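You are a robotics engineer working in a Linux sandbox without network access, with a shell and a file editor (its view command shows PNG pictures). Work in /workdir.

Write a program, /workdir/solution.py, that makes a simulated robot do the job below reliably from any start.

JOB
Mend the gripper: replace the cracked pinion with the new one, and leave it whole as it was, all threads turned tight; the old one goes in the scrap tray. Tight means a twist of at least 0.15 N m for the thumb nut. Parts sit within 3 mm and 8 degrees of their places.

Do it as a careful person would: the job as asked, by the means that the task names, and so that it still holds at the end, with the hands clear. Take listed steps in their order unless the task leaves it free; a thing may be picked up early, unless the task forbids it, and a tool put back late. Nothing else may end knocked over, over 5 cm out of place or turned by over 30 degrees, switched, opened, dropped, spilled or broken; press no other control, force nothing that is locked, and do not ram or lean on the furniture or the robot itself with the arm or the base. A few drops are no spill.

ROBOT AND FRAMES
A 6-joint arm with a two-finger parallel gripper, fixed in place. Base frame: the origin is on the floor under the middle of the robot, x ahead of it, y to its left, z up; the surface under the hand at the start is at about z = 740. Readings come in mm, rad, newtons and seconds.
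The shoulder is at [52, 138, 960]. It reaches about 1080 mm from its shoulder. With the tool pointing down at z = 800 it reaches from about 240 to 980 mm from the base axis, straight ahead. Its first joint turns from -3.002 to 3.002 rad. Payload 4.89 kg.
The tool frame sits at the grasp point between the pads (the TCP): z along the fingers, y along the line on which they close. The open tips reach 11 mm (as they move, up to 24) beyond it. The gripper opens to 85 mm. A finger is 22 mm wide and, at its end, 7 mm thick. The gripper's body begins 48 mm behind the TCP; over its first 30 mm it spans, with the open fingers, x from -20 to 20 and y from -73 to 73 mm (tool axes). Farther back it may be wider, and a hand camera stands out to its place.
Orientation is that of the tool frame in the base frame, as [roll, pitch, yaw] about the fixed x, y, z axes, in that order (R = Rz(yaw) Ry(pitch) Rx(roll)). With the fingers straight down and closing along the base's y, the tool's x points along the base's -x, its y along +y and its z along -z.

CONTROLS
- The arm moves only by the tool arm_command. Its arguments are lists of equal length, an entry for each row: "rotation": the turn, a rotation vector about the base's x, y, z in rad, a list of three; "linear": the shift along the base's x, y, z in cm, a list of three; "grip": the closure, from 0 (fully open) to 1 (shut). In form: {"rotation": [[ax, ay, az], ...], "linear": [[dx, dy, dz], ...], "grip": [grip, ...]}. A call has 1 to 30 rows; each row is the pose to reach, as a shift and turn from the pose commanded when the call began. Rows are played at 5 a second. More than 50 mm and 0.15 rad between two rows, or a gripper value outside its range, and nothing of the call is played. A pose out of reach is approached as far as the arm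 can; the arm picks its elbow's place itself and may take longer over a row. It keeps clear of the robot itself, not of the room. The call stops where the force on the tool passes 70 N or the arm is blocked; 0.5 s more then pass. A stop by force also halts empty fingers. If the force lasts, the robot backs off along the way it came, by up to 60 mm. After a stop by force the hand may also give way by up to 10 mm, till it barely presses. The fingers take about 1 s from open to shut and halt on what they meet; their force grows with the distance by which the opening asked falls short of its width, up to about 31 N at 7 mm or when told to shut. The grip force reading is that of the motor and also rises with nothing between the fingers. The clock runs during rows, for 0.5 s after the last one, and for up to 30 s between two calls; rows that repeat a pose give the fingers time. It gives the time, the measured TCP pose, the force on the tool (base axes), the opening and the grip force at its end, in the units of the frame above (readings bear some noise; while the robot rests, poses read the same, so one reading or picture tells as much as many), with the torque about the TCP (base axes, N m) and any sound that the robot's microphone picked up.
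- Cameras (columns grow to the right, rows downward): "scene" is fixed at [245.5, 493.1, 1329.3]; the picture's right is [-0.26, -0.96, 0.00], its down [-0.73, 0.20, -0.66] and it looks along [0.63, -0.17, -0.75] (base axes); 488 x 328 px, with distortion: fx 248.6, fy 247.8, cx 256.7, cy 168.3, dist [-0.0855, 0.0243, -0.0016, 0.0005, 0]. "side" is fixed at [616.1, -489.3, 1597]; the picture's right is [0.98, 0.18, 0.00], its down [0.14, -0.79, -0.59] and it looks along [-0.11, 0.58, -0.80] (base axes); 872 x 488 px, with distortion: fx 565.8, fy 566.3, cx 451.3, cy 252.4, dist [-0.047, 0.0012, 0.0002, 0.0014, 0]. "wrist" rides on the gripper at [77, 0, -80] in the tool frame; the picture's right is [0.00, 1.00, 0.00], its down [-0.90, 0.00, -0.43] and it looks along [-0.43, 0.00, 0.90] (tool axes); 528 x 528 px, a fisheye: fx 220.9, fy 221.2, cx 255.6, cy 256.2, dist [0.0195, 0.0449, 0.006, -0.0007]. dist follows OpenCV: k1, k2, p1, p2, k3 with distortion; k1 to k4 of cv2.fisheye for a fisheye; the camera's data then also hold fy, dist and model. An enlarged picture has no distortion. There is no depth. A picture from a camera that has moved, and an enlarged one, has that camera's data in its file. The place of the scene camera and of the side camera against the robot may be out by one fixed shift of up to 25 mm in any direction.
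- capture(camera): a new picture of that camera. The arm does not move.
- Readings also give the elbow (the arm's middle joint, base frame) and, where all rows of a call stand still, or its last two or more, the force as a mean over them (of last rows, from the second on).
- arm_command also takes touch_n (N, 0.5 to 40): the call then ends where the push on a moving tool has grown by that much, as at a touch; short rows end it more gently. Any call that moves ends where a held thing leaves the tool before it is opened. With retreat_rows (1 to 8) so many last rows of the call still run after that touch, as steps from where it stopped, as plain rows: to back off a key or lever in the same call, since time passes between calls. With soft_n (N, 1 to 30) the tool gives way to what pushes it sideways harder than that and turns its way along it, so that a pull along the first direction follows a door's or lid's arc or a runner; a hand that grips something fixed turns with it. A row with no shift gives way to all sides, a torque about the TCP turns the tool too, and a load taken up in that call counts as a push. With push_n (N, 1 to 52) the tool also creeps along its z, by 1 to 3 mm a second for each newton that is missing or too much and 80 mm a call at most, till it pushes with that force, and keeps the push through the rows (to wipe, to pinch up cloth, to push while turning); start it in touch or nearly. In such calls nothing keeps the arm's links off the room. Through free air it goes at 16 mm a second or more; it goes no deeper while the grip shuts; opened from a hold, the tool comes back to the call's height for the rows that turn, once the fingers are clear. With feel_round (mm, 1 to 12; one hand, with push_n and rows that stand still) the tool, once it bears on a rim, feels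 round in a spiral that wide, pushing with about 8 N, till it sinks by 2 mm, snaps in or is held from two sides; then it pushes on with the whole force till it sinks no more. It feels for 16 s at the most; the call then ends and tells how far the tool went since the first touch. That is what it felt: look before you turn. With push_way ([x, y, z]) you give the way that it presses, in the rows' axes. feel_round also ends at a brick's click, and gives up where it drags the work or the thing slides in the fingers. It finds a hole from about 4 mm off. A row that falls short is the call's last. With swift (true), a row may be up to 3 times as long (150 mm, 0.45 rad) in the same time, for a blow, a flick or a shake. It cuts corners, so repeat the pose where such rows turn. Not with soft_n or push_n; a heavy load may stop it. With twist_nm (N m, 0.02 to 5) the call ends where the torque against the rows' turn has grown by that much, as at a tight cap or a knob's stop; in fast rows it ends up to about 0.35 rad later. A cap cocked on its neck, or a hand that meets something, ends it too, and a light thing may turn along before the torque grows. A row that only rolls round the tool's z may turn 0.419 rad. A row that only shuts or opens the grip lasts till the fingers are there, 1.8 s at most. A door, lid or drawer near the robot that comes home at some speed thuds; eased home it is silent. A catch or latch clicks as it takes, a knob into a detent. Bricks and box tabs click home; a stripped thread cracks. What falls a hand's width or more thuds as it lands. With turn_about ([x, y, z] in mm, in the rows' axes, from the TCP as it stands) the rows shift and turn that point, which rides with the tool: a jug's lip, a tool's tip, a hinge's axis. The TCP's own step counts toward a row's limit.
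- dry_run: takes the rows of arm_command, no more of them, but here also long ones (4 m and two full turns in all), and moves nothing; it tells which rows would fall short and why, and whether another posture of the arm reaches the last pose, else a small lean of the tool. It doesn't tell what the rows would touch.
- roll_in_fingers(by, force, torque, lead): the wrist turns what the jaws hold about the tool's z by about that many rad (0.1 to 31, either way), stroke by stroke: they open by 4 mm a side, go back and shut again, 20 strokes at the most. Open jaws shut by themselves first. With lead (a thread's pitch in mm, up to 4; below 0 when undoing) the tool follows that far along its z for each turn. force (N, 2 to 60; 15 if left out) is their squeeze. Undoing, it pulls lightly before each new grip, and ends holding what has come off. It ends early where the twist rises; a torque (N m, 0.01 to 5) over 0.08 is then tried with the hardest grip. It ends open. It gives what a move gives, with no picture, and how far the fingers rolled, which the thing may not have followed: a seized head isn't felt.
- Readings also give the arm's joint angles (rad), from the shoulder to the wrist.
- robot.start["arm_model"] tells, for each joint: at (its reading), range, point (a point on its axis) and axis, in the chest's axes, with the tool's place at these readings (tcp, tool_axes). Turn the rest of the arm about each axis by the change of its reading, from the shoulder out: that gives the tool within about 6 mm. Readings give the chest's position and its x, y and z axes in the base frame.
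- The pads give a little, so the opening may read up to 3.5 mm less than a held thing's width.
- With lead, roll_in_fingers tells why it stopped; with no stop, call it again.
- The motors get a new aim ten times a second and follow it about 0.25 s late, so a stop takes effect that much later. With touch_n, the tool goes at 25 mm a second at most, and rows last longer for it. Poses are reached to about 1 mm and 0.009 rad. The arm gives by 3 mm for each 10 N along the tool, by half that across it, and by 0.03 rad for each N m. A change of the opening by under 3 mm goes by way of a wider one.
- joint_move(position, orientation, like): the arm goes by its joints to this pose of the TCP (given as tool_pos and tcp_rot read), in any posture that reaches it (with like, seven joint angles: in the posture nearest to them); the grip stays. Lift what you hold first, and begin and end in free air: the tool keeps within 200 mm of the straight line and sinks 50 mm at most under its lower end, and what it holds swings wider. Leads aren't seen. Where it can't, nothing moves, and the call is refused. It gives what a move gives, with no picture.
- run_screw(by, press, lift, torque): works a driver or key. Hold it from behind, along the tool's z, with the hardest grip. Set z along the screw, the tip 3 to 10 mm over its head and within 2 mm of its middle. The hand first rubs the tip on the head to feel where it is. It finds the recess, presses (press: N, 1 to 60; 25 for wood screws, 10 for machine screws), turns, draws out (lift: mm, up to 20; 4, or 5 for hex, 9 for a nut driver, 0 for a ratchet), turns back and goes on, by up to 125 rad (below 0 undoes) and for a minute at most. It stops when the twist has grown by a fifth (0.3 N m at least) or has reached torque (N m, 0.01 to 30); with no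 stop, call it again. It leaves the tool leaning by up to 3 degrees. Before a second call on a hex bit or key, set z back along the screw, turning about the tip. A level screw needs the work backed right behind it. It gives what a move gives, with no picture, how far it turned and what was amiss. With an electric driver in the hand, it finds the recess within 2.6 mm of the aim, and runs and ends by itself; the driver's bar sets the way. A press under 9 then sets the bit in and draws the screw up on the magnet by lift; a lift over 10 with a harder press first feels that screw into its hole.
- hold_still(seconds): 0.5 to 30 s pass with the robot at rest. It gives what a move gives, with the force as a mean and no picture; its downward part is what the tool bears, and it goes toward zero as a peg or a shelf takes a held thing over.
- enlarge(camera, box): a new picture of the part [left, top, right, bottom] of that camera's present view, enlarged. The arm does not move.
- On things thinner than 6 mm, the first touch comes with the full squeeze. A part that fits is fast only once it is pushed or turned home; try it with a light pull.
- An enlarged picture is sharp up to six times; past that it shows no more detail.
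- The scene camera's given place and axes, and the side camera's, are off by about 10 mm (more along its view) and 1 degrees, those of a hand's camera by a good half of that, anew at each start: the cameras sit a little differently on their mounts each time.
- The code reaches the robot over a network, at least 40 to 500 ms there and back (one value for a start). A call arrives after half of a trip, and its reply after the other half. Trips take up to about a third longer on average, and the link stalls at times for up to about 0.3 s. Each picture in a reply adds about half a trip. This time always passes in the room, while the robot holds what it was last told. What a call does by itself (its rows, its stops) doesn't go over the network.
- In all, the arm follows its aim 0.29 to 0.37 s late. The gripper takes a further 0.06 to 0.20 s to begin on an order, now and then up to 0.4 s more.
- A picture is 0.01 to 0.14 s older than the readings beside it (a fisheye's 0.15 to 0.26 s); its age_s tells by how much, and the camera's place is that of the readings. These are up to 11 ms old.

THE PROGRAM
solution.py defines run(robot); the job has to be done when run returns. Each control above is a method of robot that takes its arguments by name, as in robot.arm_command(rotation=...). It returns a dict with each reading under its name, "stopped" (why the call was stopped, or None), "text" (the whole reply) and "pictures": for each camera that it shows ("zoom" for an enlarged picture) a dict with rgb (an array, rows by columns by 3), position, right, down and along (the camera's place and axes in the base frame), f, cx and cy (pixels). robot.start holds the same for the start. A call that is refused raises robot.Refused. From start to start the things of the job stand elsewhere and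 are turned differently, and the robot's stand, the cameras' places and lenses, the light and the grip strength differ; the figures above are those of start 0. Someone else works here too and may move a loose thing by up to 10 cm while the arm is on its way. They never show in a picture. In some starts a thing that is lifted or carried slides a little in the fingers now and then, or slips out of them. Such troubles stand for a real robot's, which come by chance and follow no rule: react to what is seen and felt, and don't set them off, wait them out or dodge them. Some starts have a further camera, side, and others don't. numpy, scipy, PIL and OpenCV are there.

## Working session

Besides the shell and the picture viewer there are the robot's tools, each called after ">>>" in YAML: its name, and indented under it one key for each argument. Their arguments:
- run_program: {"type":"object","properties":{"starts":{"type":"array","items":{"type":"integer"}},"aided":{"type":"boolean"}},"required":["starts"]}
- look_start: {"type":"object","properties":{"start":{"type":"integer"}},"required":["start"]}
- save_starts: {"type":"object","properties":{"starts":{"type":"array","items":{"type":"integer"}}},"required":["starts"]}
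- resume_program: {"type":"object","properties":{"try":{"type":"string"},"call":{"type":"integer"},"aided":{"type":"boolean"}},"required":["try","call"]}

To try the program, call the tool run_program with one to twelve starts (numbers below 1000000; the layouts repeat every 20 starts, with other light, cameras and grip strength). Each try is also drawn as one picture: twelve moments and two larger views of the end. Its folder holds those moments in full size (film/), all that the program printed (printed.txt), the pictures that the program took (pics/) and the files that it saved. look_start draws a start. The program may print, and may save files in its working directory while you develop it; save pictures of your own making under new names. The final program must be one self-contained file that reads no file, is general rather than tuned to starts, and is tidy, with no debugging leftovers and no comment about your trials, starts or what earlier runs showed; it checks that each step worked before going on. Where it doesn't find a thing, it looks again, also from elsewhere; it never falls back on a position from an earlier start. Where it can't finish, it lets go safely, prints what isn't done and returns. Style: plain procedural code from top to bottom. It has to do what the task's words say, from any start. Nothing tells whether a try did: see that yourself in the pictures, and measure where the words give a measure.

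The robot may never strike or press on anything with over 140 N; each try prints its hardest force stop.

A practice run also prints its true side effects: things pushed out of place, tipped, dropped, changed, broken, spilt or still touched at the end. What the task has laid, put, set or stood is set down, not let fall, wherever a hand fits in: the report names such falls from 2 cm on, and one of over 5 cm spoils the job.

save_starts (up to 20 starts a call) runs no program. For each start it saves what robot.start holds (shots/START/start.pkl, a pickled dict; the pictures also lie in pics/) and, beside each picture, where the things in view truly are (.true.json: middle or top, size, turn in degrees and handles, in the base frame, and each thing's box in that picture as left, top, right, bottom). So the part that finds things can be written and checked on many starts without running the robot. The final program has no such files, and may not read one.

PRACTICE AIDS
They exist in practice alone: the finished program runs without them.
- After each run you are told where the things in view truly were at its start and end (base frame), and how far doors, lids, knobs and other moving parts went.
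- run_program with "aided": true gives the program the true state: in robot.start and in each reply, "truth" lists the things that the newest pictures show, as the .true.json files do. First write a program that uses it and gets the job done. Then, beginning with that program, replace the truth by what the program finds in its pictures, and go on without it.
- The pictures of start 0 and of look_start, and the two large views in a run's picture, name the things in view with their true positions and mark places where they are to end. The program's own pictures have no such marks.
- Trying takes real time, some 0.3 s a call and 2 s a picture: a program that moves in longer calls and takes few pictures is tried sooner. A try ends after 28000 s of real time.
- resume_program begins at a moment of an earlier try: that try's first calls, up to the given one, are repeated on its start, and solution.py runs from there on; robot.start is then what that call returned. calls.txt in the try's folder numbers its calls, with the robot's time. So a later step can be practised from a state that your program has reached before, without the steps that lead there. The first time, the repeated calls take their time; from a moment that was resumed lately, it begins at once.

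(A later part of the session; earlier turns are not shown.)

```bash
cd /workdir && for k in 1 2 3; do echo "=== $k"; grep -v "touch\|pull\|blob\|tray\|in hand\|standing\|carry\|marks" runs/019_start$k/log.txt | cut -c1-150 | head -120; done
```

```text
=== 1
[35.6] calibration 9 [-4.32 -3.71 10.07  0.1  -0.76 -1.68  5.48 -8.96  0.29  1.25  0.02 -0.   -0.   -0.15 -0.    0.23] 0.25 ERR [ 0.07 -0.13] 0.29 -0.
[44.9]   fit new pinion [-174.28   97.77    0.  ] tilt 0 yaw 71 0.62
[48.9] grasp new pinion [-174.28   97.77    0.  ] [ 0.   70.78  0.    0.  ] ('TRUE', (array([-174.,   98.,   12.]), 0))
[171.0] INJECT near thumb nut [   0.39 -108.07   56.21]
[171.0]   lies ('TRUE', (array([   1., -105.,    7.]), 0))
[171.0] TROUBLE the near thumb nut was let fall [   0.41 -108.07   83.21]
[190.2]   fit near thumb nut [   1.03 -105.12   -0.  ] tilt 0 yaw 90 0.61
[190.2]   fit near thumb nut [   1.17 -102.36   -0.  ] tilt 40 yaw 90 0.5
[190.2]   fit near thumb nut [   1.25 -104.16   -0.  ] tilt 90 yaw 85 0.24
[190.2]   fit near thumb nut [   0.72 -102.94   -0.  ] tilt 180 yaw 90 0.24
[197.6] grasp near thumb nut [   1.03 -105.12   -0.  ] [ 0. 90.  0.  0.] ('TRUE', (array([   1., -105.,    7.]), 0))
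[326.4] INJECT far thumb nut [-111.44   74.8    36.01]
[326.4]   lies ('TRUE', (array([-100.,   76.,    7.]), 0))
[326.4] TROUBLE the far thumb nut was let fall [-111.51   74.75   63.01]
[345.7]   fit far thumb nut [-100.33   76.02   -0.  ] tilt 0 yaw 90 0.64
[345.7]   fit far thumb nut [-100.27   78.82   -0.  ] tilt 40 yaw 91 0.51
[345.7]   fit far thumb nut [-100.33   76.84   -0.  ] tilt 90 yaw 87 0.26
[345.7]   fit far thumb nut [-100.56   78.36   -0.  ] tilt 180 yaw 90 0.26
[353.1] grasp far thumb nut [-100.33   76.02   -0.  ] [ 0. 90.  0.  0.] ('TRUE', (array([-100.,   76.,    7.]), 0))
[387.1] down bearing bridge [166.59  -5.51   0.32]
[422.2] down bearing [  58.66 -106.85   -0.22]
[453.8] INJECT spacer bush [ -59.08 -109.59   35.7 ]
[453.8]   lies ('TRUE', (array([-41., -80.,   9.]), 90))
[453.8] TROUBLE the spacer bush was let fall [ -58.99 -109.19   61.41]
[472.9]   fit spacer bush [-41.49 -80.03   0.  ] tilt 0 yaw 90 0.24
[472.9]   fit spacer bush [-40.93 -80.05   0.  ] tilt 90 yaw -104 0.52
[478.0] grasp spacer bush [-40.93 -80.05   0.  ] [ 90.    76.46   0.   -44.69] ('TRUE', (array([-41., -80.,   9.]), 90))
[506.6] released [-227.08  -79.55    9.67] -44.69 16.7
[521.9]   fit spacer bush [-234.29  -78.85    0.  ] tilt 0 yaw 90 0.67
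[521.9]   fit spacer bush [-234.44  -78.76    0.  ] tilt 90 yaw 88 0.31
[527.1] grasp spacer bush [-234.29  -78.85    0.  ] [ 0. 45.  0.  0.] ('TRUE', (array([-235.,  -79.,    6.]), 0))
[570.2] down cracked pinion [350.94   0.78   4.13]
[589.7]   fit new pinion [-173.94   97.7     0.  ] tilt 0 yaw 71 0.62
[621.9] slide new pinion True [ 0.07 -0.15 44.8 ] [-0.1, 0.0, 0.1]
[628.5]   fit spacer bush [-233.98  -78.87    0.  ] tilt 0 yaw 45 0.64
[640.9] INJECT spacer bush [-138.37  -82.92   35.2 ]
[640.9]   lies ('TRUE', (array([-168.,  -78.,    6.]), 0))
[640.9] TROUBLE the spacer bush was let fall [-137.89  -82.71   61.01]
[660.8]   fit spacer bush [-167.45  -77.84    0.  ] tilt 0 yaw 90 0.66
[660.8]   fit spacer bush [-167.54  -77.83    0.  ] tilt 90 yaw 87 0.3
[665.7] grasp spacer bush [-167.45  -77.84    0.  ] [ 0. 45.  0.  0.] ('TRUE', (array([-168.,  -78.,    6.]), 0))
[671.5]   fit spacer bush [-167.59  -77.82    0.  ] tilt 0 yaw 45 0.64
[697.0] slide spacer bush True [-0.39  0.44 68.69] [0.0, -0.2, 1.9]
[703.7]   fit bearing [  58.65 -107.19    0.  ] tilt 0 yaw 90 0.8
[721.4] INJECT bearing [ 32.1  -74.28  88.4 ]
[721.4]   lies ('TRUE', (array([ 24., -90.,   4.]), 0))
[721.4] TROUBLE the bearing was let fall [ 32.08 -74.7  113.81]
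[740.5]   fit bearing [ 24.49 -89.32   0.  ] tilt 0 yaw 90 0.8
[740.5]   fit bearing [ 24.53 -88.73   0.  ] tilt 40 yaw 91 0.44
[740.5]   fit bearing [ 24.9  -88.17   0.  ] tilt 90 yaw -90 0.28
[747.2] TROUBLE the hand cannot get at the bearing [ 24.49  10.68 320.  ]
[754.2]   fit bearing [ 24.56 -89.49   0.  ] tilt 0 yaw 90 0.8
[754.2]   fit bearing [ 24.53 -88.87   0.  ] tilt 40 yaw 92 0.44
[754.2]   fit bearing [ 24.93 -88.47   0.  ] tilt 90 yaw 93 0.28
[761.5] TROUBLE the hand cannot get at the bearing [ 24.56  10.51 320.  ]
[768.3]   fit bearing [ 24.43 -89.54   0.  ] tilt 0 yaw 90 0.8
[768.3]   fit bearing [ 24.47 -88.84   0.  ] tilt 40 yaw 94 0.46
[768.3]   fit bearing [ 24.28 -88.26   0.  ] tilt 90 yaw 87 0.25
[774.9] TROUBLE the hand cannot get at the bearing [ 24.43  10.46 320.  ]
[781.9]   fit bearing [ 24.5  -89.36   0.  ] tilt 0 yaw 90 0.8
[781.9]   fit bearing [ 24.65 -88.71   0.  ] tilt 40 yaw 91 0.46
[781.9]   fit bearing [ 24.92 -88.2    0.  ] tilt 90 yaw -88 0.27
[789.0] TROUBLE the hand cannot get at the bearing [ 24.5   10.64 320.  ]
[795.9]   fit bearing [ 24.5  -89.34   0.  ] tilt 0 yaw 90 0.8
[795.9]   fit bearing [ 24.21 -88.71   0.  ] tilt 40 yaw 94 0.45
[795.9]   fit bearing [ 24.11 -88.23   0.  ] tilt 90 yaw 92 0.28
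[802.3] TROUBLE the hand cannot get at the bearing [ 24.5   10.66 320.  ]
=== 2
[34.3] calibration 9 [-7.99  2.15 -4.54  0.95  0.59 -0.58  4.23  3.74  0.45  0.91  0.06  0.02  0.17 -0.06 -0.02 -0.01] 0.34 ERR [-0.04 -0.  ] 0.45 -0.
[45.6]   fit new pinion [-311.91  -10.04    0.  ] tilt 0 yaw 113 0.57
[51.2] grasp new pinion [-311.91  -10.04    0.  ] [ 0.   22.62  0.    0.  ] ('TRUE', (array([-312.,  -10.,   12.]), 0))
[172.6] INJECT near thumb nut [  -0.21 -107.31   56.85]
[172.6]   lies ('TRUE', (array([  -3., -112.,    7.]), 0))
[172.6] TROUBLE the near thumb nut was let fall [  -0.25 -107.31   83.85]
[191.3]   fit near thumb nut [  -3.48 -112.35    0.  ] tilt 0 yaw 90 0.61
[191.3]   fit near thumb nut [  -3.14 -109.64    0.  ] tilt 40 yaw 84 0.53
[191.3]   fit near thumb nut [  -3.79 -111.37    0.  ] tilt 90 yaw 107 0.26
[191.3]   fit near thumb nut [  -3.39 -112.48    0.  ] tilt 180 yaw 90 0.24
[198.9] grasp near thumb nut [  -3.48 -112.35    0.  ] [ 0. 90.  0.  0.] ('TRUE', (array([  -3., -112.,    7.]), 0))
[321.6] down far thumb nut [-114.75   71.45    0.04]
[359.0] down bearing bridge [167.43  -5.29   0.57]
[388.7] INJECT bearing [  61.15 -110.26   35.2 ]
[388.7]   lies ('TRUE', (array([  63., -110.,    4.]), 0))
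[388.7] TROUBLE the bearing was let fall [  61.27 -110.27   61.05]
[407.8]   fit bearing [  62.18 -110.2     0.  ] tilt 0 yaw 90 0.79
[407.8]   fit bearing [  61.99 -109.36    0.  ] tilt 40 yaw 90 0.46
[407.8]   fit bearing [  59.89 -104.1     0.  ] tilt 90 yaw 103 0.21
[414.0] grasp bearing [  62.18 -110.2     0.  ] [ 0. 75.  0.  0.] ('TRUE', (array([  63., -110.,    4.]), 0))
[441.6] INJECT spacer bush [ -49.8  -103.17   35.8 ]
[441.6]   lies ('TRUE', (array([-40., -90.,   6.]), 0))
[441.6] TROUBLE the spacer bush was let fall [ -49.68 -102.71   62.25]
[460.6]   fit spacer bush [-39.65 -89.79   0.  ] tilt 0 yaw 90 0.66
[460.6]   fit spacer bush [-39.69 -89.56   0.  ] tilt 90 yaw 89 0.29
[465.5] grasp spacer bush [-39.65 -89.79   0.  ] [ 0. -0.  0.  0.] ('TRUE', (array([-40., -90.,   6.]), 0))
[512.2] down cracked pinion [351.2    0.62   3.59]
[531.2]   fit new pinion [-311.99   -9.85    0.  ] tilt 0 yaw 23 0.55
[566.4] slide new pinion True [ 0.11 -0.15 44.54] [0.7, 0.3, 0.4]
[572.9]   fit spacer bush [-39.09 -89.47   0.  ] tilt 0 yaw 0 0.67
[595.3] slide spacer bush True [ 0.08 -0.02 91.61] [0.4, 0.0, -0.5]
[606.0] slide spacer bush True [-0.09 -0.16 68.95] [0.2, 0.0, 0.7]
[612.0]   fit bearing [  62.2  -110.15    0.  ] tilt 0 yaw 75 0.79
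[638.9] slide bearing True [ 0.2  -0.08 80.96] [0.4, 0.2, 0.9]
[645.1]   fit bearing bridge [167.35  -5.08   0.  ] tilt 0 yaw 90 0.77
[674.5] slide bearing bridge True [-0.29 -0.22 82.14] [0.6, -0.3, 0.8]
[680.0]   fit near thumb nut [  -3.41 -112.1     0.  ] tilt 0 yaw 90 0.61
[680.0]   fit near thumb nut [  -3.33 -112.23    0.  ] tilt 180 yaw 90 0.25
[698.9] INJECT near thumb nut [ -0.13 -75.09 110.6 ]
[698.9]   lies ('TRUE', (array([127., -76.,   7.]), 180))
[698.9] TROUBLE the near thumb nut was let fall [ -0.25 -74.5  137.45]
[717.8]   fit near thumb nut [126.64 -77.41   0.  ] tilt 0 yaw 90 0.49
[717.8]   fit near thumb nut [126.54 -74.21   0.  ] tilt 40 yaw 97 0.41
[717.8]   fit near thumb nut [126.65 -77.67   0.  ] tilt 90 yaw 91 0.29
[717.8]   fit near thumb nut [126.46 -76.3    0.  ] tilt 180 yaw 90 0.45
[725.5] grasp near thumb nut [126.64 -77.41   0.  ] [ 0. 90.  0.  0.] ('TRUE', (array([127., -76.,   7.]), 180))
[730.6]   fit near thumb nut [126.6  -77.48   0.  ] tilt 0 yaw 90 0.49
[730.6]   fit near thumb nut [126.4  -76.34   0.  ] tilt 180 yaw 90 0.45
[756.1] slide near thumb nut False [ -0.32 -52.76  85.46] [-2.5, -3.1, 0.5]
[765.1] slide near thumb nut True [ -0.77 -51.42  97.63] [0.8, 0.5, 0.1]
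[775.0] slide near thumb nut False [  0.38 -51.73  87.03] [-3.4, -2.1, 1.2]
[784.2] slide near thumb nut False [  0.26 -52.85  85.85] [2.2, 3.1, 1.3]
[792.5] slide near thumb nut False [ -0.49 -52.27  86.02] [1.5, 0.7, 1.0]
[801.8] slide near thumb nut False [  0.52 -51.76  87.17] [-2.4, 2.3, 0.0]
[803.9] TROUBLE the near thumb nut does not go onto its place [  0.03 -53.34 146.18]
[832.7]   fit near thumb nut [-196.89  -81.57    0.  ] tilt 0 yaw 90 0.47
[832.7]   fit near thumb nut [-197.29  -77.86    0.  ] tilt 40 yaw 100 0.41
[832.7]   fit near thumb nut [-196.86  -81.84    0.  ] tilt 90 yaw 88 0.26
[832.7]   fit near thumb nut [-196.59  -80.29    0.  ] tilt 180 yaw 90 0.42
[840.2] grasp near thumb nut [-196.89  -81.57    0.  ] [ 0. 90.  0.  0.] ('TRUE', (array([-197.,  -80.,    7.]), 180))
[845.1]   fit near thumb nut [-196.96  -81.68    0.  ] tilt 0 yaw 90 0.47
[845.1]   fit near thumb nut [-196.79  -80.26    0.  ] tilt 180 yaw 90 0.42
[871.9] slide near thumb nut True [  0.56 -51.49  97.99] [0.6, -0.3, 1.7]
[880.5] slide near thumb nut False [ -0.59 -51.87  86.31] [0.6, -0.1, 0.8]
[889.6] slide near thumb nut True [  0.7  -50.18  96.56] [-0.4, 0.5, 1.2]
[899.9] slide near thumb nut True [ -0.19 -52.57  95.76] [0.9, 0.6, -0.8]
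[908.7] slide near thumb nut False [ -0.4  -51.79  85.61] [1.0, -0.3, 0.0]
[918.0] slide near thumb nut False [  0.42 -51.71  86.28] [0.1, -0.2, 0.9]
[920.1] TROUBLE the near thumb nut does not go onto its place [  0.09 -53.94 145.67]
[948.8]   fit near thumb nut [-197.02  -81.5     0.  ] tilt 0 yaw 90 0.47
[948.8]   fit near thumb nut [-197.6   -77.76    0.  ] tilt 40 yaw 102 0.41
[948.8]   fit near thumb nut [-197.3  -81.7    0. ] tilt 90 yaw 87 0.26
[948.8]   fit near thumb nut [-196.83  -80.13    0.  ] tilt 180 yaw 90 0.41
[956.2] grasp near thumb nut [-197.02  -81.5     0.  ] [ 0. 90.  0.  0.] ('TRUE', (array([-197.,  -81.,    7.]), 180))
[961.1]   fit near thumb nut [-197.43  -81.47    0.  ] tilt 0 yaw 90 0.47
[961.1]   fit near thumb nut [-197.39  -80.17    0.  ] tilt 180 yaw 90 0.41
[989.0] slide near thumb nut False [ -0.05 -51.69  87.62] [3.1, 2.2, 1.8]
[997.1] slide near thumb nut False [ -0.26 -51.78  85.64] [0.0, 1.5, -1.1]
[1006.5] slide near thumb nut False [  0.18 -51.32  86.7 ] [0.0, -0.4, -0.9]
[1014.7] slide near thumb nut False [ -0.47 -53.49  86.18] [0.2, 0.4, -0.6]
[1024.8] slide near thumb nut True [ -1.08 -52.15  98.14] [-0.2, 0.4, 0.2]
[1034.1] slide near thumb nut False [  0.6  -51.95  87.6 ] [-3.1, 4.5, 2.8]
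[1036.2] TROUBLE the near thumb nut does not go onto its place [  0.07 -52.85 145.55]
[1064.9]   fit near thumb nut [-196.93  -81.39    0.  ] tilt 0 yaw 90 0.46
[1064.9]   fit near thumb nut [-197.13  -77.97    0.  ] tilt 40 yaw 101 0.4
[1064.9]   fit near thumb nut [-197.05  -81.69    0.  ] tilt 90 yaw 88 0.26
[1064.9]   fit near thumb nut [-196.75  -80.08    0.  ] tilt 180 yaw 90 0.41
[1072.0] grasp near thumb nut [-196.93  -81.39    0.  ] [ 0. 90.  0.  0.] ('TRUE', (array([-197.,  -80.,    7.]), 180))
[1076.8]   fit near thumb nut [-196.8   -81.34    0.  ] tilt 0 yaw 90 0.46
[1076.8]   fit near thumb nut [-196.62  -79.99    0.  ] tilt 180 yaw 90 0.41
[1101.3] slide near thumb nut False [  0.27 -51.38  85.96] [1.4, 3.8, 1.8]
[1110.6] slide near thumb nut False [ -0.31 -52.97  85.78] [-0.4, -0.7, -0.2]
[1117.8] slide near thumb nut False [  0.05 -51.01  85.52] [1.1, 2.4, -0.4]
[1125.9] slide near thumb nut True [ -0.14 -52.99  95.2 ] [1.1, -0.1, 1.0]
[1135.3] TROUBLE the near thumb nut is not between the fingers [ -0.   -52.   120.34]
[1136.4] stop stopped in row 3: the force on the tool passed its limit at 70 N (the readings are from after the stop); the commanded pose is now the m
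[1137.7] stop stopped in row 4: the held thing left the tool; the commanded pose is now the measured one [ -1.46 -50.53 174.35] 0.1
[1137.7] TROUBLE the arm was stopped on its way: stopped in row 4: the held thing left the tool; the commanded pose is now the measured one [ -1.46 -5
=== 3
[34.0] calibration 9 [ 2.32 -5.23 -6.96 -0.13 -0.31  0.4  -0.95 -6.45 -0.45 -0.51  0.02  0.02  0.1   0.01  0.02 -0.14] 0.3 ERR [-0.04  0.01] -0.45 0.0
[45.0]   fit new pinion [-356.66  -58.1     0.  ] tilt 0 yaw 114 0.57
[50.3] grasp new pinion [-356.66  -58.1     0.  ] [ 0.   23.68  0.    0.  ] ('TRUE', (array([-356.,  -58.,   12.]), 0))
[172.4] down near thumb nut [  -0.54 -107.05   -0.57]
[290.0] INJECT far thumb nut [-24.28  74.45 110.15]
[290.0]   lies ('TRUE', (array([   0., -107.,    7.]), 0))
[290.0] TROUBLE the far thumb nut was let fall [-24.17  74.43 137.15]
[307.5]   fit far thumb nut [-94.96 192.49   0.  ] tilt 0 yaw 90 0.61
[307.5]   fit far thumb nut [-95.22 195.3    0.  ] tilt 40 yaw 95 0.53
[307.5]   fit far thumb nut [-94.61 192.73   0.  ] tilt 90 yaw 90 0.27
[307.5]   fit far thumb nut [-94.83 193.4    0.  ] tilt 180 yaw 90 0.51
[312.6] grasp far thumb nut [-94.96 192.49   0.  ] [ 0. 90.  0.  0.] ('TRUE', (array([-95., 193.,   7.]), 180))
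[346.1] down bearing bridge [170.22  -7.97   0.22]
[372.4] INJECT bearing [  58.71 -113.62   37.5 ]
[372.4]   lies ('TRUE', (array([ 17., -89.,   4.]), 180))
[372.4] TROUBLE the bearing was let fall [  58.64 -113.79   62.95]
[390.6]   fit bearing [ 16.78 -88.88  -0.  ] tilt 0 yaw 90 0.78
[390.6]   fit bearing [ 17.27 -88.3   -0.  ] tilt 40 yaw 87 0.46
[390.6]   fit bearing [ 17.72 -85.88  -0.  ] tilt 90 yaw 79 0.22
[396.4] grasp bearing [ 16.78 -88.88  -0.  ] [  0.  60. -11. -11.] ('TRUE', (array([ 17., -89.,   4.]), 180))
[422.0] released [-227.55  -79.85    6.56] -11.0 22.0
[435.3]   fit bearing [-227.74  -79.93   -0.  ] tilt 0 yaw 90 0.81
[435.3]   fit bearing [-227.99  -79.03   -0.  ] tilt 40 yaw 100 0.44
[435.3]   fit bearing [-228.11  -79.05   -0.  ] tilt 90 yaw -90 0.26
[441.3] grasp bearing [-227.74  -79.93   -0.  ] [ 0. 45.  0.  0.] ('TRUE', (array([-228.,  -80.,    4.]), 180))
[471.8] down spacer bush [ -58.68 -109.5    -0.49]
[518.0] down cracked pinion [350.88  -0.99   4.58]
[536.1]   fit new pinion [-356.8   -57.82    0.  ] tilt 0 yaw 24 0.55
[572.4] slide new pinion True [ 0.2   0.11 44.69] [-0.7, -0.4, 0.2]
[578.4]   fit spacer bush [ -58.6  -109.68    0.  ] tilt 0 yaw 90 0.65
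[603.9] slide spacer bush True [-0.19 -0.15 69.06] [0.9, -0.2, 0.9]
[610.0]   fit bearing [-227.84  -79.72   -0.  ] tilt 0 yaw 45 0.78
[622.3] TROUBLE the bearing could not be picked up [-227.84  -79.72   25.5 ]
[630.5]   fit bearing [-218.58    4.11   -0.  ] tilt 0 yaw 90 0.8
[630.5]   fit bearing [-218.56    4.76   -0.  ] tilt 40 yaw 92 0.45
[630.5]   fit bearing [-219.23    5.22   -0.  ] tilt 90 yaw -87 0.28
[636.6] grasp bearing [-218.58    4.11   -0.  ] [ 0. 45.  0.  0.] ('TRUE', (array([-218.,    4.,    4.]), 180))
[641.9]   fit bearing [-218.6     4.01   -0.  ] tilt 0 yaw 45 0.78
[670.0] slide bearing True [ 0.06 -0.02 81.41] [0.7, 0.2, 0.5]
[675.9]   fit bearing bridge [169.93  -7.72   0.  ] tilt 0 yaw 90 0.73
[704.3] slide bearing bridge True [-0.15 -0.57 82.2 ] [0.0, -0.7, 0.4]
[709.6]   fit near thumb nut [  -0.57 -107.45    0.  ] tilt 0 yaw 90 0.65
[709.6]   fit near thumb nut [  -0.43 -107.45    0.  ] tilt 180 yaw 90 0.24
[736.4] slide near thumb nut True [  0.17 -52.52  94.43] [-0.5, 0.0, 0.2]
[824.9] stop stopped in row 10: the torque grew by the amount asked; the commanded pose is now the measured one [ -0.01 -51.95 114.25] 25.4
[830.5] nut foot [  0.22 -52.35  88.07]
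[845.0] roll 0.25 0.24 the twist at the wrist rose to the torque asked for
[852.1]   fit far thumb nut [-94.95 192.86   0.  ] tilt 0 yaw 90 0.61
[852.1]   fit far thumb nut [-94.77 193.82   0.  ] tilt 180 yaw 90 0.51
[876.2] slide far thumb nut False [ 0.25 51.5  86.59] [-2.1, -3.5, 1.6]
[886.1] slide far thumb nut False [ 0.17 51.31 87.58] [-2.3, -1.8, 0.8]
[896.2] slide far thumb nut True [ 0.84 52.35 97.6 ] [0.4, 0.8, 1.0]
[903.7] slide far thumb nut True [-0.16 50.4  94.24] [-0.2, -0.3, 0.2]
[916.8] TROUBLE the far thumb nut is not between the fingers [ -0.    52.   120.34]
[924.4]   fit far thumb nut [-116.21  411.47   -0.  ] tilt 0 yaw 90 0.0
[924.4]   fit far thumb nut [-117.06  416.09   -0.  ] tilt 40 yaw 169 0.01
[924.4]   fit far thumb nut [-118.42  418.47   -0.  ] tilt 90 yaw -76 0.01
[924.4]   fit far thumb nut [-116.67  418.21   -0.  ] tilt 180 yaw 90 0.0
[936.8]   fit far thumb nut [297.1   -6.03   0.  ] tilt 0 yaw 90 0.05
[936.8]   fit far thumb nut [296.31  -2.66   0.  ] tilt 40 yaw 112 0.09
[936.8]   fit far thumb nut [296.43  -2.72   0.  ] tilt 90 yaw 177 0.17
[936.8]   fit far thumb nut [297.15  -2.69   0.  ] tilt 180 yaw 90 0.07
[941.7]   fit far thumb nut [360.66  48.72   0.  ] tilt 0 yaw 90 0.05
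[941.7]   fit far thumb nut [360.28  49.25   0.  ] tilt 40 yaw -100 0.11
[941.7]   fit far thumb nut [353.3   48.85   0.  ] tilt 90 yaw 75 0.1
[941.7]   fit far thumb nut [351.23  40.37   0.  ] tilt 180 yaw 90 0.04
[947.3]   fit far thumb nut [348.8  -37.24   0.  ] tilt 0 yaw 90 0.09
[947.3]   fit far thumb nut [347.81 -46.13   0.  ] tilt 40 yaw -103 0.12
[947.3]   fit far thumb nut [353.98 -48.25   0.  ] tilt 90 yaw -76 0.15
[947.3]   fit far thumb nut [351.33 -42.16   0.  ] tilt 180 yaw 90 0.05
[960.9]   fit far thumb nut [364.42  33.3    0.  ] tilt 0 yaw 90 0.06
[960.9]   fit far thumb nut [366.7   37.22   0.  ] tilt 40 yaw -95 0.09
[960.9]   fit far thumb nut [370.31  33.49   0.  ] tilt 90 yaw 82 0.1
[960.9]   fit far thumb nut [363.52  36.96   0.  ] tilt 180 yaw 90 0.06
[966.9]   fit far thumb nut [348.84 -40.3    0.  ] tilt 0 yaw 90 0.08
[966.9]   fit far thumb nut [353.99 -48.22   0.  ] tilt 40 yaw -93 0.1
[966.9]   fit far thumb nut [353.95 -48.21   0.  ] tilt 90 yaw -76 0.15
[966.9]   fit far thumb nut [351.44 -42.16   0.  ] tilt 180 yaw 90 0.06
[986.9]   fit far thumb nut [298.86   3.27   0.  ] tilt 0 yaw 90 0.05
[986.9]   fit far thumb nut [296.73  -3.12   0.  ] tilt 40 yaw 116 0.08
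[986.9]   fit far thumb nut [296.37  -2.08   0.  ] tilt 90 yaw 179 0.16
[986.9]   fit far thumb nut [297.41   3.52   0.  ] tilt 180 yaw 90 0.06
[990.6]   fit far thumb nut [354.23  48.77   0.  ] tilt 0 yaw 90 0.03
[990.6]   fit far thumb nut [359.4   48.79   0.  ] tilt 40 yaw -97 0.11
[990.6]   fit far thumb nut [348.5   48.67   0.  ] tilt 90 yaw 98 0.11
[990.6]   fit far thumb nut [348.07  53.42   0.  ] tilt 180 yaw 90 0.06
[995.7]   fit far thumb nut [350.51 -37.45   0.  ] tilt 0 yaw 90 0.1
[995.7]   fit far thumb nut [344.23 -47.     0.  ] tilt 40 yaw -96 0.1
[995.7]   fit far thumb nut [353.82 -48.47   0.  ] tilt 90 yaw -76 0.13
[995.7]   fit far thumb nut [351.54 -42.21   0.  ] tilt 180 yaw 90 0.06
[1001.1]   fit far thumb nut [425.91  -6.23  -0.  ] tilt 0 yaw 90 0.04
[1001.1]   fit far thumb nut [426.62  -9.44  -0.  ] tilt 40 yaw 119 0.06
[1001.1]   fit far thumb nut [426.93  -3.14  -0.  ] tilt 90 yaw 173 0.14
[1001.1]   fit far thumb nut [427.21  -1.75  -0.  ] tilt 180 yaw 90 0.04
[1018.9]   fit far thumb nut [296.72  -5.65  -0.  ] tilt 0 yaw 90 0.07
[1018.9]   fit far thumb nut [294.74  -5.52  -0.  ] tilt 40 yaw 167 0.05
[1018.9]   fit far thumb nut [279.94  -4.39  -0.  ] tilt 90 yaw -3 0.18
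[1018.9]   fit far thumb nut [280.93  -0.87  -0.  ] tilt 180 yaw 90 0.06
[1023.7]   fit far thumb nut [363.77  48.75   0.  ] tilt 0 yaw 90 0.05
[1023.7]   fit far thumb nut [357.31  49.05   0.  ] tilt 40 yaw -100 0.11
[1023.7]   fit far thumb nut [357.22  48.25   0.  ] tilt 90 yaw 100 0.1
[1023.7]   fit far thumb nut [363.78  36.83   0.  ] tilt 180 yaw 90 0.06
[1029.5]   fit far thumb nut [350.53 -44.5    0.  ] tilt 0 yaw 90 0.05
[1029.5]   fit far thumb nut [354.17 -57.67   0.  ] tilt 40 yaw -91 0.22
[1029.5]   fit far thumb nut [354.19 -57.63   0.  ] tilt 90 yaw -89 0.14
[1029.5]   fit far thumb nut [347.57 -56.08   0.  ] tilt 180 yaw 90 0.04
[1050.6]   fit far thumb nut [298.38  -5.93   0.  ] tilt 0 yaw 90 0.06
[1050.6]   fit far thumb nut [296.71  -1.87   0.  ] tilt 40 yaw 108 0.09
[1050.6]   fit far thumb nut [296.55  -5.59   0.  ] tilt 90 yaw 178 0.17
[1050.6]   fit far thumb nut [297.28  -3.45   0.  ] tilt 180 yaw 90 0.06
[1056.2]   fit far thumb nut [362.97  48.61   0.  ] tilt 0 yaw 90 0.05
[1056.2]   fit far thumb nut [349.64  49.51   0.  ] tilt 40 yaw -100 0.11
[1056.2]   fit far thumb nut [362.83  48.09   0.  ] tilt 90 yaw 99 0.1
[1056.2]   fit far thumb nut [362.08  39.1    0.  ] tilt 180 yaw 90 0.04
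[1060.7]   fit far thumb nut [349.28 -40.42   0.  ] tilt 0 yaw 90 0.07
[1060.7]   fit far thumb nut [354.43 -48.43   0.  ] tilt 40 yaw -93 0.11
[1060.7]   fit far thumb nut [353.75 -48.43   0.  ] tilt 90 yaw -74 0.14
[1060.7]   fit far thumb nut [351.27 -41.65   0.  ] tilt 180 yaw 90 0.06
[1060.7] TROUBLE the far thumb nut was not found [349.77 -47.93 165.  ]
[1080.7]   fit far thumb nut [298.55   2.6    0.  ] tilt 0 yaw 90 0.06
```

```bash
cd /workdir; ls runs | tail -30; ls runs/019_start0 runs/019_start0/pics | head -30
```

```text
015_start13
015_start14
015_start4
015_start6
015_start7
016_start0
016_start1
016_start10
016_start12
016_start14
016_start2
016_start3
016_start4
016_start8
016_start9
017_start0
017_start1
017_start10
017_start12
017_start14
017_start2
017_start3
017_start4
017_start8
017_start9
018_start0
019_start0
019_start1
019_start2
019_start3
runs/019_start0:
calls.txt
film
film.png
log.txt
pics
printed.txt
solution.py

runs/019_start0/pics:
000_scene.json
000_scene.png
000_side.json
000_side.png
000_wrist.json
000_wrist.png
001_wrist.json
001_wrist.png
004_wrist.json
004_wrist.png
007_zoom.json
007_zoom.png
009_zoom.json
009_zoom.png
012_zoom.json
012_zoom.png
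014_zoom.json
014_zoom.png
017_zoom.json
017_zoom.png
```

```bash
cd /workdir && cat mont.py; for k in 0 2 3; do echo == $k; grep -n "enlarge" runs/019_start$k/calls.txt | awk '{print}' | cut -c1-120 | head -70; done; grep "fit.*nut.*tilt 180" runs/019_start0/log.txt | head -20
```

```text
import sys,cv2,numpy as np
out,cols,size=sys.argv[1],int(sys.argv[2]),int(sys.argv[3])
ims=[]
for f in sys.argv[4:]:
    a=cv2.imread(f)
    if a is None: continue
    s=size/max(a.shape[:2]); a=cv2.resize(a,None,fx=s,fy=s,interpolation=cv2.INTER_AREA if s<1 else cv2.INTER_CUBIC)
    b=np.zeros((size,size,3),np.uint8); b[:a.shape[0],:a.shape[1]]=a[:size,:size]
    cv2.putText(b,'/'.join(f.split('/')[-3:]).replace('runs/','').replace('pics/','').replace('.png',''),(3,12),0,0.42,(0,255,255),1); ims.append(b)
while len(ims)%cols: ims.append(np.zeros_like(ims[0]))
cv2.imwrite(out,np.vstack([np.hstack(ims[i:i+cols]) for i in range(0,len(ims),cols)]))
== 0
6:6 5.3 s enlarge
8:8 8.0 s enlarge
10:10 11.0 s enlarge
12:12 13.3 s enlarge
14:14 16.2 s enlarge
16:16 20.2 s enlarge
18:18 24.1 s enlarge
20:20 28.0 s enlarge
22:22 30.5 s enlarge
24:24 33.4 s enlarge
30:30 44.2 s enlarge
48:48 67.0 s enlarge
108:108 185.4 s enlarge
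128:128 213.1 s enlarge
188:188 333.6 s enlarge
208:208 361.1 s enlarge
211:211 368.9 s enlarge
229:229 394.3 s enlarge
232:232 401.2 s enlarge
251:251 428.2 s enlarge
254:254 435.2 s enlarge
277:277 467.1 s enlarge
281:281 481.2 s enlarge
292:292 497.1 s enlarge
295:295 501.3 s enlarge
298:298 505.6 s enlarge
310:310 518.5 s enlarge
314:314 529.6 s enlarge
324:324 545.9 s enlarge
336:336 558.9 s enlarge
347:347 580.6 s enlarge
353:353 593.7 s enlarge
360:360 603.8 s enlarge
372:372 616.7 s enlarge
383:383 640.6 s enlarge
391:391 651.7 s enlarge
399:399 662.7 s enlarge
407:407 673.6 s enlarge
== 2
6:6 5.9 s enlarge
8:8 8.7 s enlarge
10:10 11.4 s enlarge
12:12 13.8 s enlarge
14:14 16.9 s enlarge
16:16 21.0 s enlarge
18:18 25.0 s enlarge
20:20 29.0 s enlarge
22:22 31.5 s enlarge
24:24 34.5 s enlarge
30:30 45.8 s enlarge
46:46 68.2 s enlarge
106:106 191.5 s enlarge
120:120 213.9 s enlarge
172:172 316.7 s enlarge
192:192 346.2 s enlarge
195:195 353.9 s enlarge
214:214 381.5 s enlarge
225:225 407.9 s enlarge
245:245 435.2 s enlarge
256:256 460.8 s enlarge
280:280 492.3 s enlarge
284:284 506.3 s enlarge
295:295 522.5 s enlarge
298:298 527.0 s enlarge
301:301 531.4 s enlarge
311:311 543.4 s enlarge
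315:315 555.0 s enlarge
326:326 573.1 s enlarge
333:333 581.5 s enlarge
336:336 587.7 s enlarge
344:344 597.1 s enlarge
355:355 612.2 s enlarge
365:365 623.9 s enlarge
368:368 630.5 s enlarge
379:379 645.3 s enlarge
391:391 660.4 s enlarge
394:394 667.7 s enlarge
403:403 680.2 s enlarge
415:415 694.3 s enlarge
426:426 718.0 s enlarge
433:433 730.8 s enlarge
443:443 742.5 s enlarge
446:446 749.3 s enlarge
453:453 758.4 s enlarge
460:460 766.9 s enlarge
468:468 777.3 s enlarge
475:475 786.5 s enlarge
481:481 794.8 s enlarge
502:502 832.8 s enlarge
509:509 845.3 s enlarge
518:518 856.2 s enlarge
521:521 864.0 s enlarge
529:529 873.8 s enlarge
536:536 882.8 s enlarge
543:543 891.6 s enlarge
551:551 901.9 s enlarge
558:558 911.0 s enlarge
579:579 949.0 s enlarge
586:586 961.2 s enlarge
598:598 975.1 s enlarge
601:601 983.0 s enlarge
607:607 991.3 s enlarge
613:613 999.4 s enlarge
620:620 1008.8 s enlarge
626:626 1017.0 s enlarge
634:634 1026.6 s enlarge
655:655 1065.1 s enlarge
662:662 1077.0 s enlarge
672:672 1088.8 s enlarge
== 3
6:6 6.7 s enlarge
8:8 9.2 s enlarge
10:10 12.1 s enlarge
12:12 14.3 s enlarge
14:14 17.1 s enlarge
16:16 21.3 s enlarge
18:18 25.1 s enlarge
20:20 28.9 s enlarge
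22:22 31.3 s enlarge
24:24 34.1 s enlarge
30:30 45.1 s enlarge
49:49 68.9 s enlarge
101:101 166.7 s enlarge
121:121 195.4 s enlarge
180:180 307.7 s enlarge
199:199 333.5 s enlarge
202:202 341.0 s enlarge
220:220 366.4 s enlarge
231:231 390.7 s enlarge
257:257 435.4 s enlarge
275:275 459.6 s enlarge
278:278 467.0 s enlarge
301:301 498.0 s enlarge
305:305 511.9 s enlarge
316:316 527.7 s enlarge
319:319 531.7 s enlarge
322:322 536.2 s enlarge
333:333 548.3 s enlarge
337:337 560.2 s enlarge
349:349 578.6 s enlarge
361:361 591.0 s enlarge
364:364 597.5 s enlarge
373:373 610.1 s enlarge
389:389 630.6 s enlarge
396:396 642.1 s enlarge
406:406 652.8 s enlarge
410:410 663.1 s enlarge
420:420 676.1 s enlarge
429:429 686.4 s enlarge
432:432 693.5 s enlarge
445:445 709.8 s enlarge
457:457 722.7 s enlarge
460:460 728.0 s enlarge
518:518 830.6 s enlarge
524:524 852.3 s enlarge
533:533 862.9 s enlarge
536:536 869.8 s enlarge
543:543 878.3 s enlarge
551:551 888.3 s enlarge
559:559 898.0 s enlarge
573:573 924.6 s enlarge
580:580 936.9 s enlarge
582:582 941.9 s enlarge
584:584 947.4 s enlarge
590:590 961.0 s enlarge
592:592 967.0 s enlarge
600:600 987.1 s enlarge
602:602 990.8 s enlarge
604:604 995.8 s enlarge
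606:606 1001.2 s enlarge
614:614 1019.0 s enlarge
616:616 1023.8 s enlarge
618:618 1029.6 s enlarge
628:628 1050.7 s enlarge
630:630 1056.3 s enlarge
632:632 1060.8 s enlarge
642:642 1080.9 s enlarge
644:644 1085.8 s enlarge
646:646 1090.9 s enlarge
652:652 1106.4 s enlarge
[185.2]   fit near thumb nut [ 13.44 -97.85   0.  ] tilt 180 yaw 90 0.26
[333.4]   fit far thumb nut [-77.28  90.24   0.  ] tilt 180 yaw 90 0.44
```

```bash
cd /workdir && ls runs/019_start2/pics | sed -n 1,400p | grep zoom.png | tr '\n' ' '; echo;  ls runs/019_start3/pics | grep zoom.png | tr '\n' ' '; cat runs/019_start2/pics/007_zoom.json
```

```text
007_zoom.png 009_zoom.png 012_zoom.png 014_zoom.png 017_zoom.png 019_zoom.png 022_zoom.png 024_zoom.png 027_zoom.png 029_zoom.png 036_zoom.png 056_zoom.png 132_zoom.png 148_zoom.png 207_zoom.png 228_zoom.png 232_zoom.png 252_zoom.png 264_zoom.png 285_zoom.png 297_zoom.png 323_zoom.png 327_zoom.png 339_zoom.png 342_zoom.png 345_zoom.png 355_zoom.png 360_zoom.png 371_zoom.png 379_zoom.png 382_zoom.png 390_zoom.png 402_zoom.png 412_zoom.png 415_zoom.png 427_zoom.png 439_zoom.png 442_zoom.png 452_zoom.png 464_zoom.png 476_zoom.png 483_zoom.png 493_zoom.png 497_zoom.png 504_zoom.png 511_zoom.png 519_zoom.png 526_zoom.png 533_zoom.png 555_zoom.png 562_zoom.png 571_zoom.png 574_zoom.png 582_zoom.png 590_zoom.png 597_zoom.png 605_zoom.png 612_zoom.png 634_zoom.png 641_zoom.png 654_zoom.png 657_zoom.png 663_zoom.png 669_zoom.png 676_zoom.png 682_zoom.png 691_zoom.png 712_zoom.png 719_zoom.png 730_zoom.png 733_zoom.png 738_zoom.png 745_zoom.png 750_zoom.png 
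007_zoom.png 009_zoom.png 012_zoom.png 014_zoom.png 017_zoom.png 019_zoom.png 022_zoom.png 024_zoom.png 027_zoom.png 029_zoom.png 036_zoom.png 059_zoom.png 125_zoom.png 147_zoom.png 215_zoom.png 235_zoom.png 239_zoom.png 258_zoom.png 270_zoom.png 298_zoom.png 317_zoom.png 320_zoom.png 345_zoom.png 349_zoom.png 361_zoom.png 364_zoom.png 367_zoom.png 378_zoom.png 383_zoom.png 395_zoom.png 408_zoom.png 411_zoom.png 420_zoom.png 437_zoom.png 444_zoom.png 455_zoom.png 459_zoom.png 469_zoom.png 479_zoom.png 482_zoom.png 495_zoom.png 508_zoom.png 511_zoom.png 571_zoom.png 578_zoom.png 587_zoom.png 590_zoom.png 597_zoom.png 605_zoom.png 614_zoom.png 628_zoom.png 635_zoom.png 638_zoom.png 640_zoom.png 646_zoom.png 648_zoom.png 656_zoom.png 658_zoom.png 661_zoom.png 663_zoom.png 671_zoom.png 673_zoom.png 675_zoom.png 686_zoom.png 688_zoom.png 690_zoom.png 700_zoom.png 702_zoom.png 704_zoom.png 711_zoom.png 713_zoom.png 721_zoom.png 723_zoom.png 725_zoom.png 727_zoom.png 735_zoom.png 738_zoom.png 740_zoom.png 750_zoom.png 752_zoom.png 754_zoom.png 764_zoom.png 766_zoom.png 768_zoom.png 775_zoom.png 777_zoom.png 785_zoom.png 787_zoom.png 789_zoom.png 791_zoom.png 799_zoom.png 801_zoom.png 804_zoom.png 814_zoom.png 816_zoom.png 818_zoom.png 828_zoom.png 830_zoom.png 832_zoom.png 838_zoom.png 841_zoom.png 849_zoom.png 851_zoom.png 853_zoom.png 855_zoom.png 863_zoom.png 865_zoom.png 867_zoom.png 878_zoom.png 880_zoom.png 882_zoom.png 892_zoom.png 894_zoom.png 896_zoom.png 902_zoom.png 904_zoom.png 912_zoom.png 915_zoom.png 917_zoom.png 919_zoom.png 927_zoom.png 929_zoom.png 931_zoom.png 941_zoom.png 943_zoom.png 945_zoom.png {"position": [619.1, 160.0, 1181.0], "right": [-0.1024, 0.9947, -0.0025], "down": [0.8976, 0.0935, 0.4308], "along": [0.4288, 0.0419, -0.9024], "f": 641.6, "cx": 270.0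, "cy": 613.2, "age_s": 0.192}
```

```bash
cd /workdir && python mont.py /tmp/m.png 4 380 runs/019_start2/pics/{132,452,476,483,493,555}_zoom.png runs/019_start3/pics/{215,495,578,587,590,628}_zoom.png
```

```text
(no output)
```

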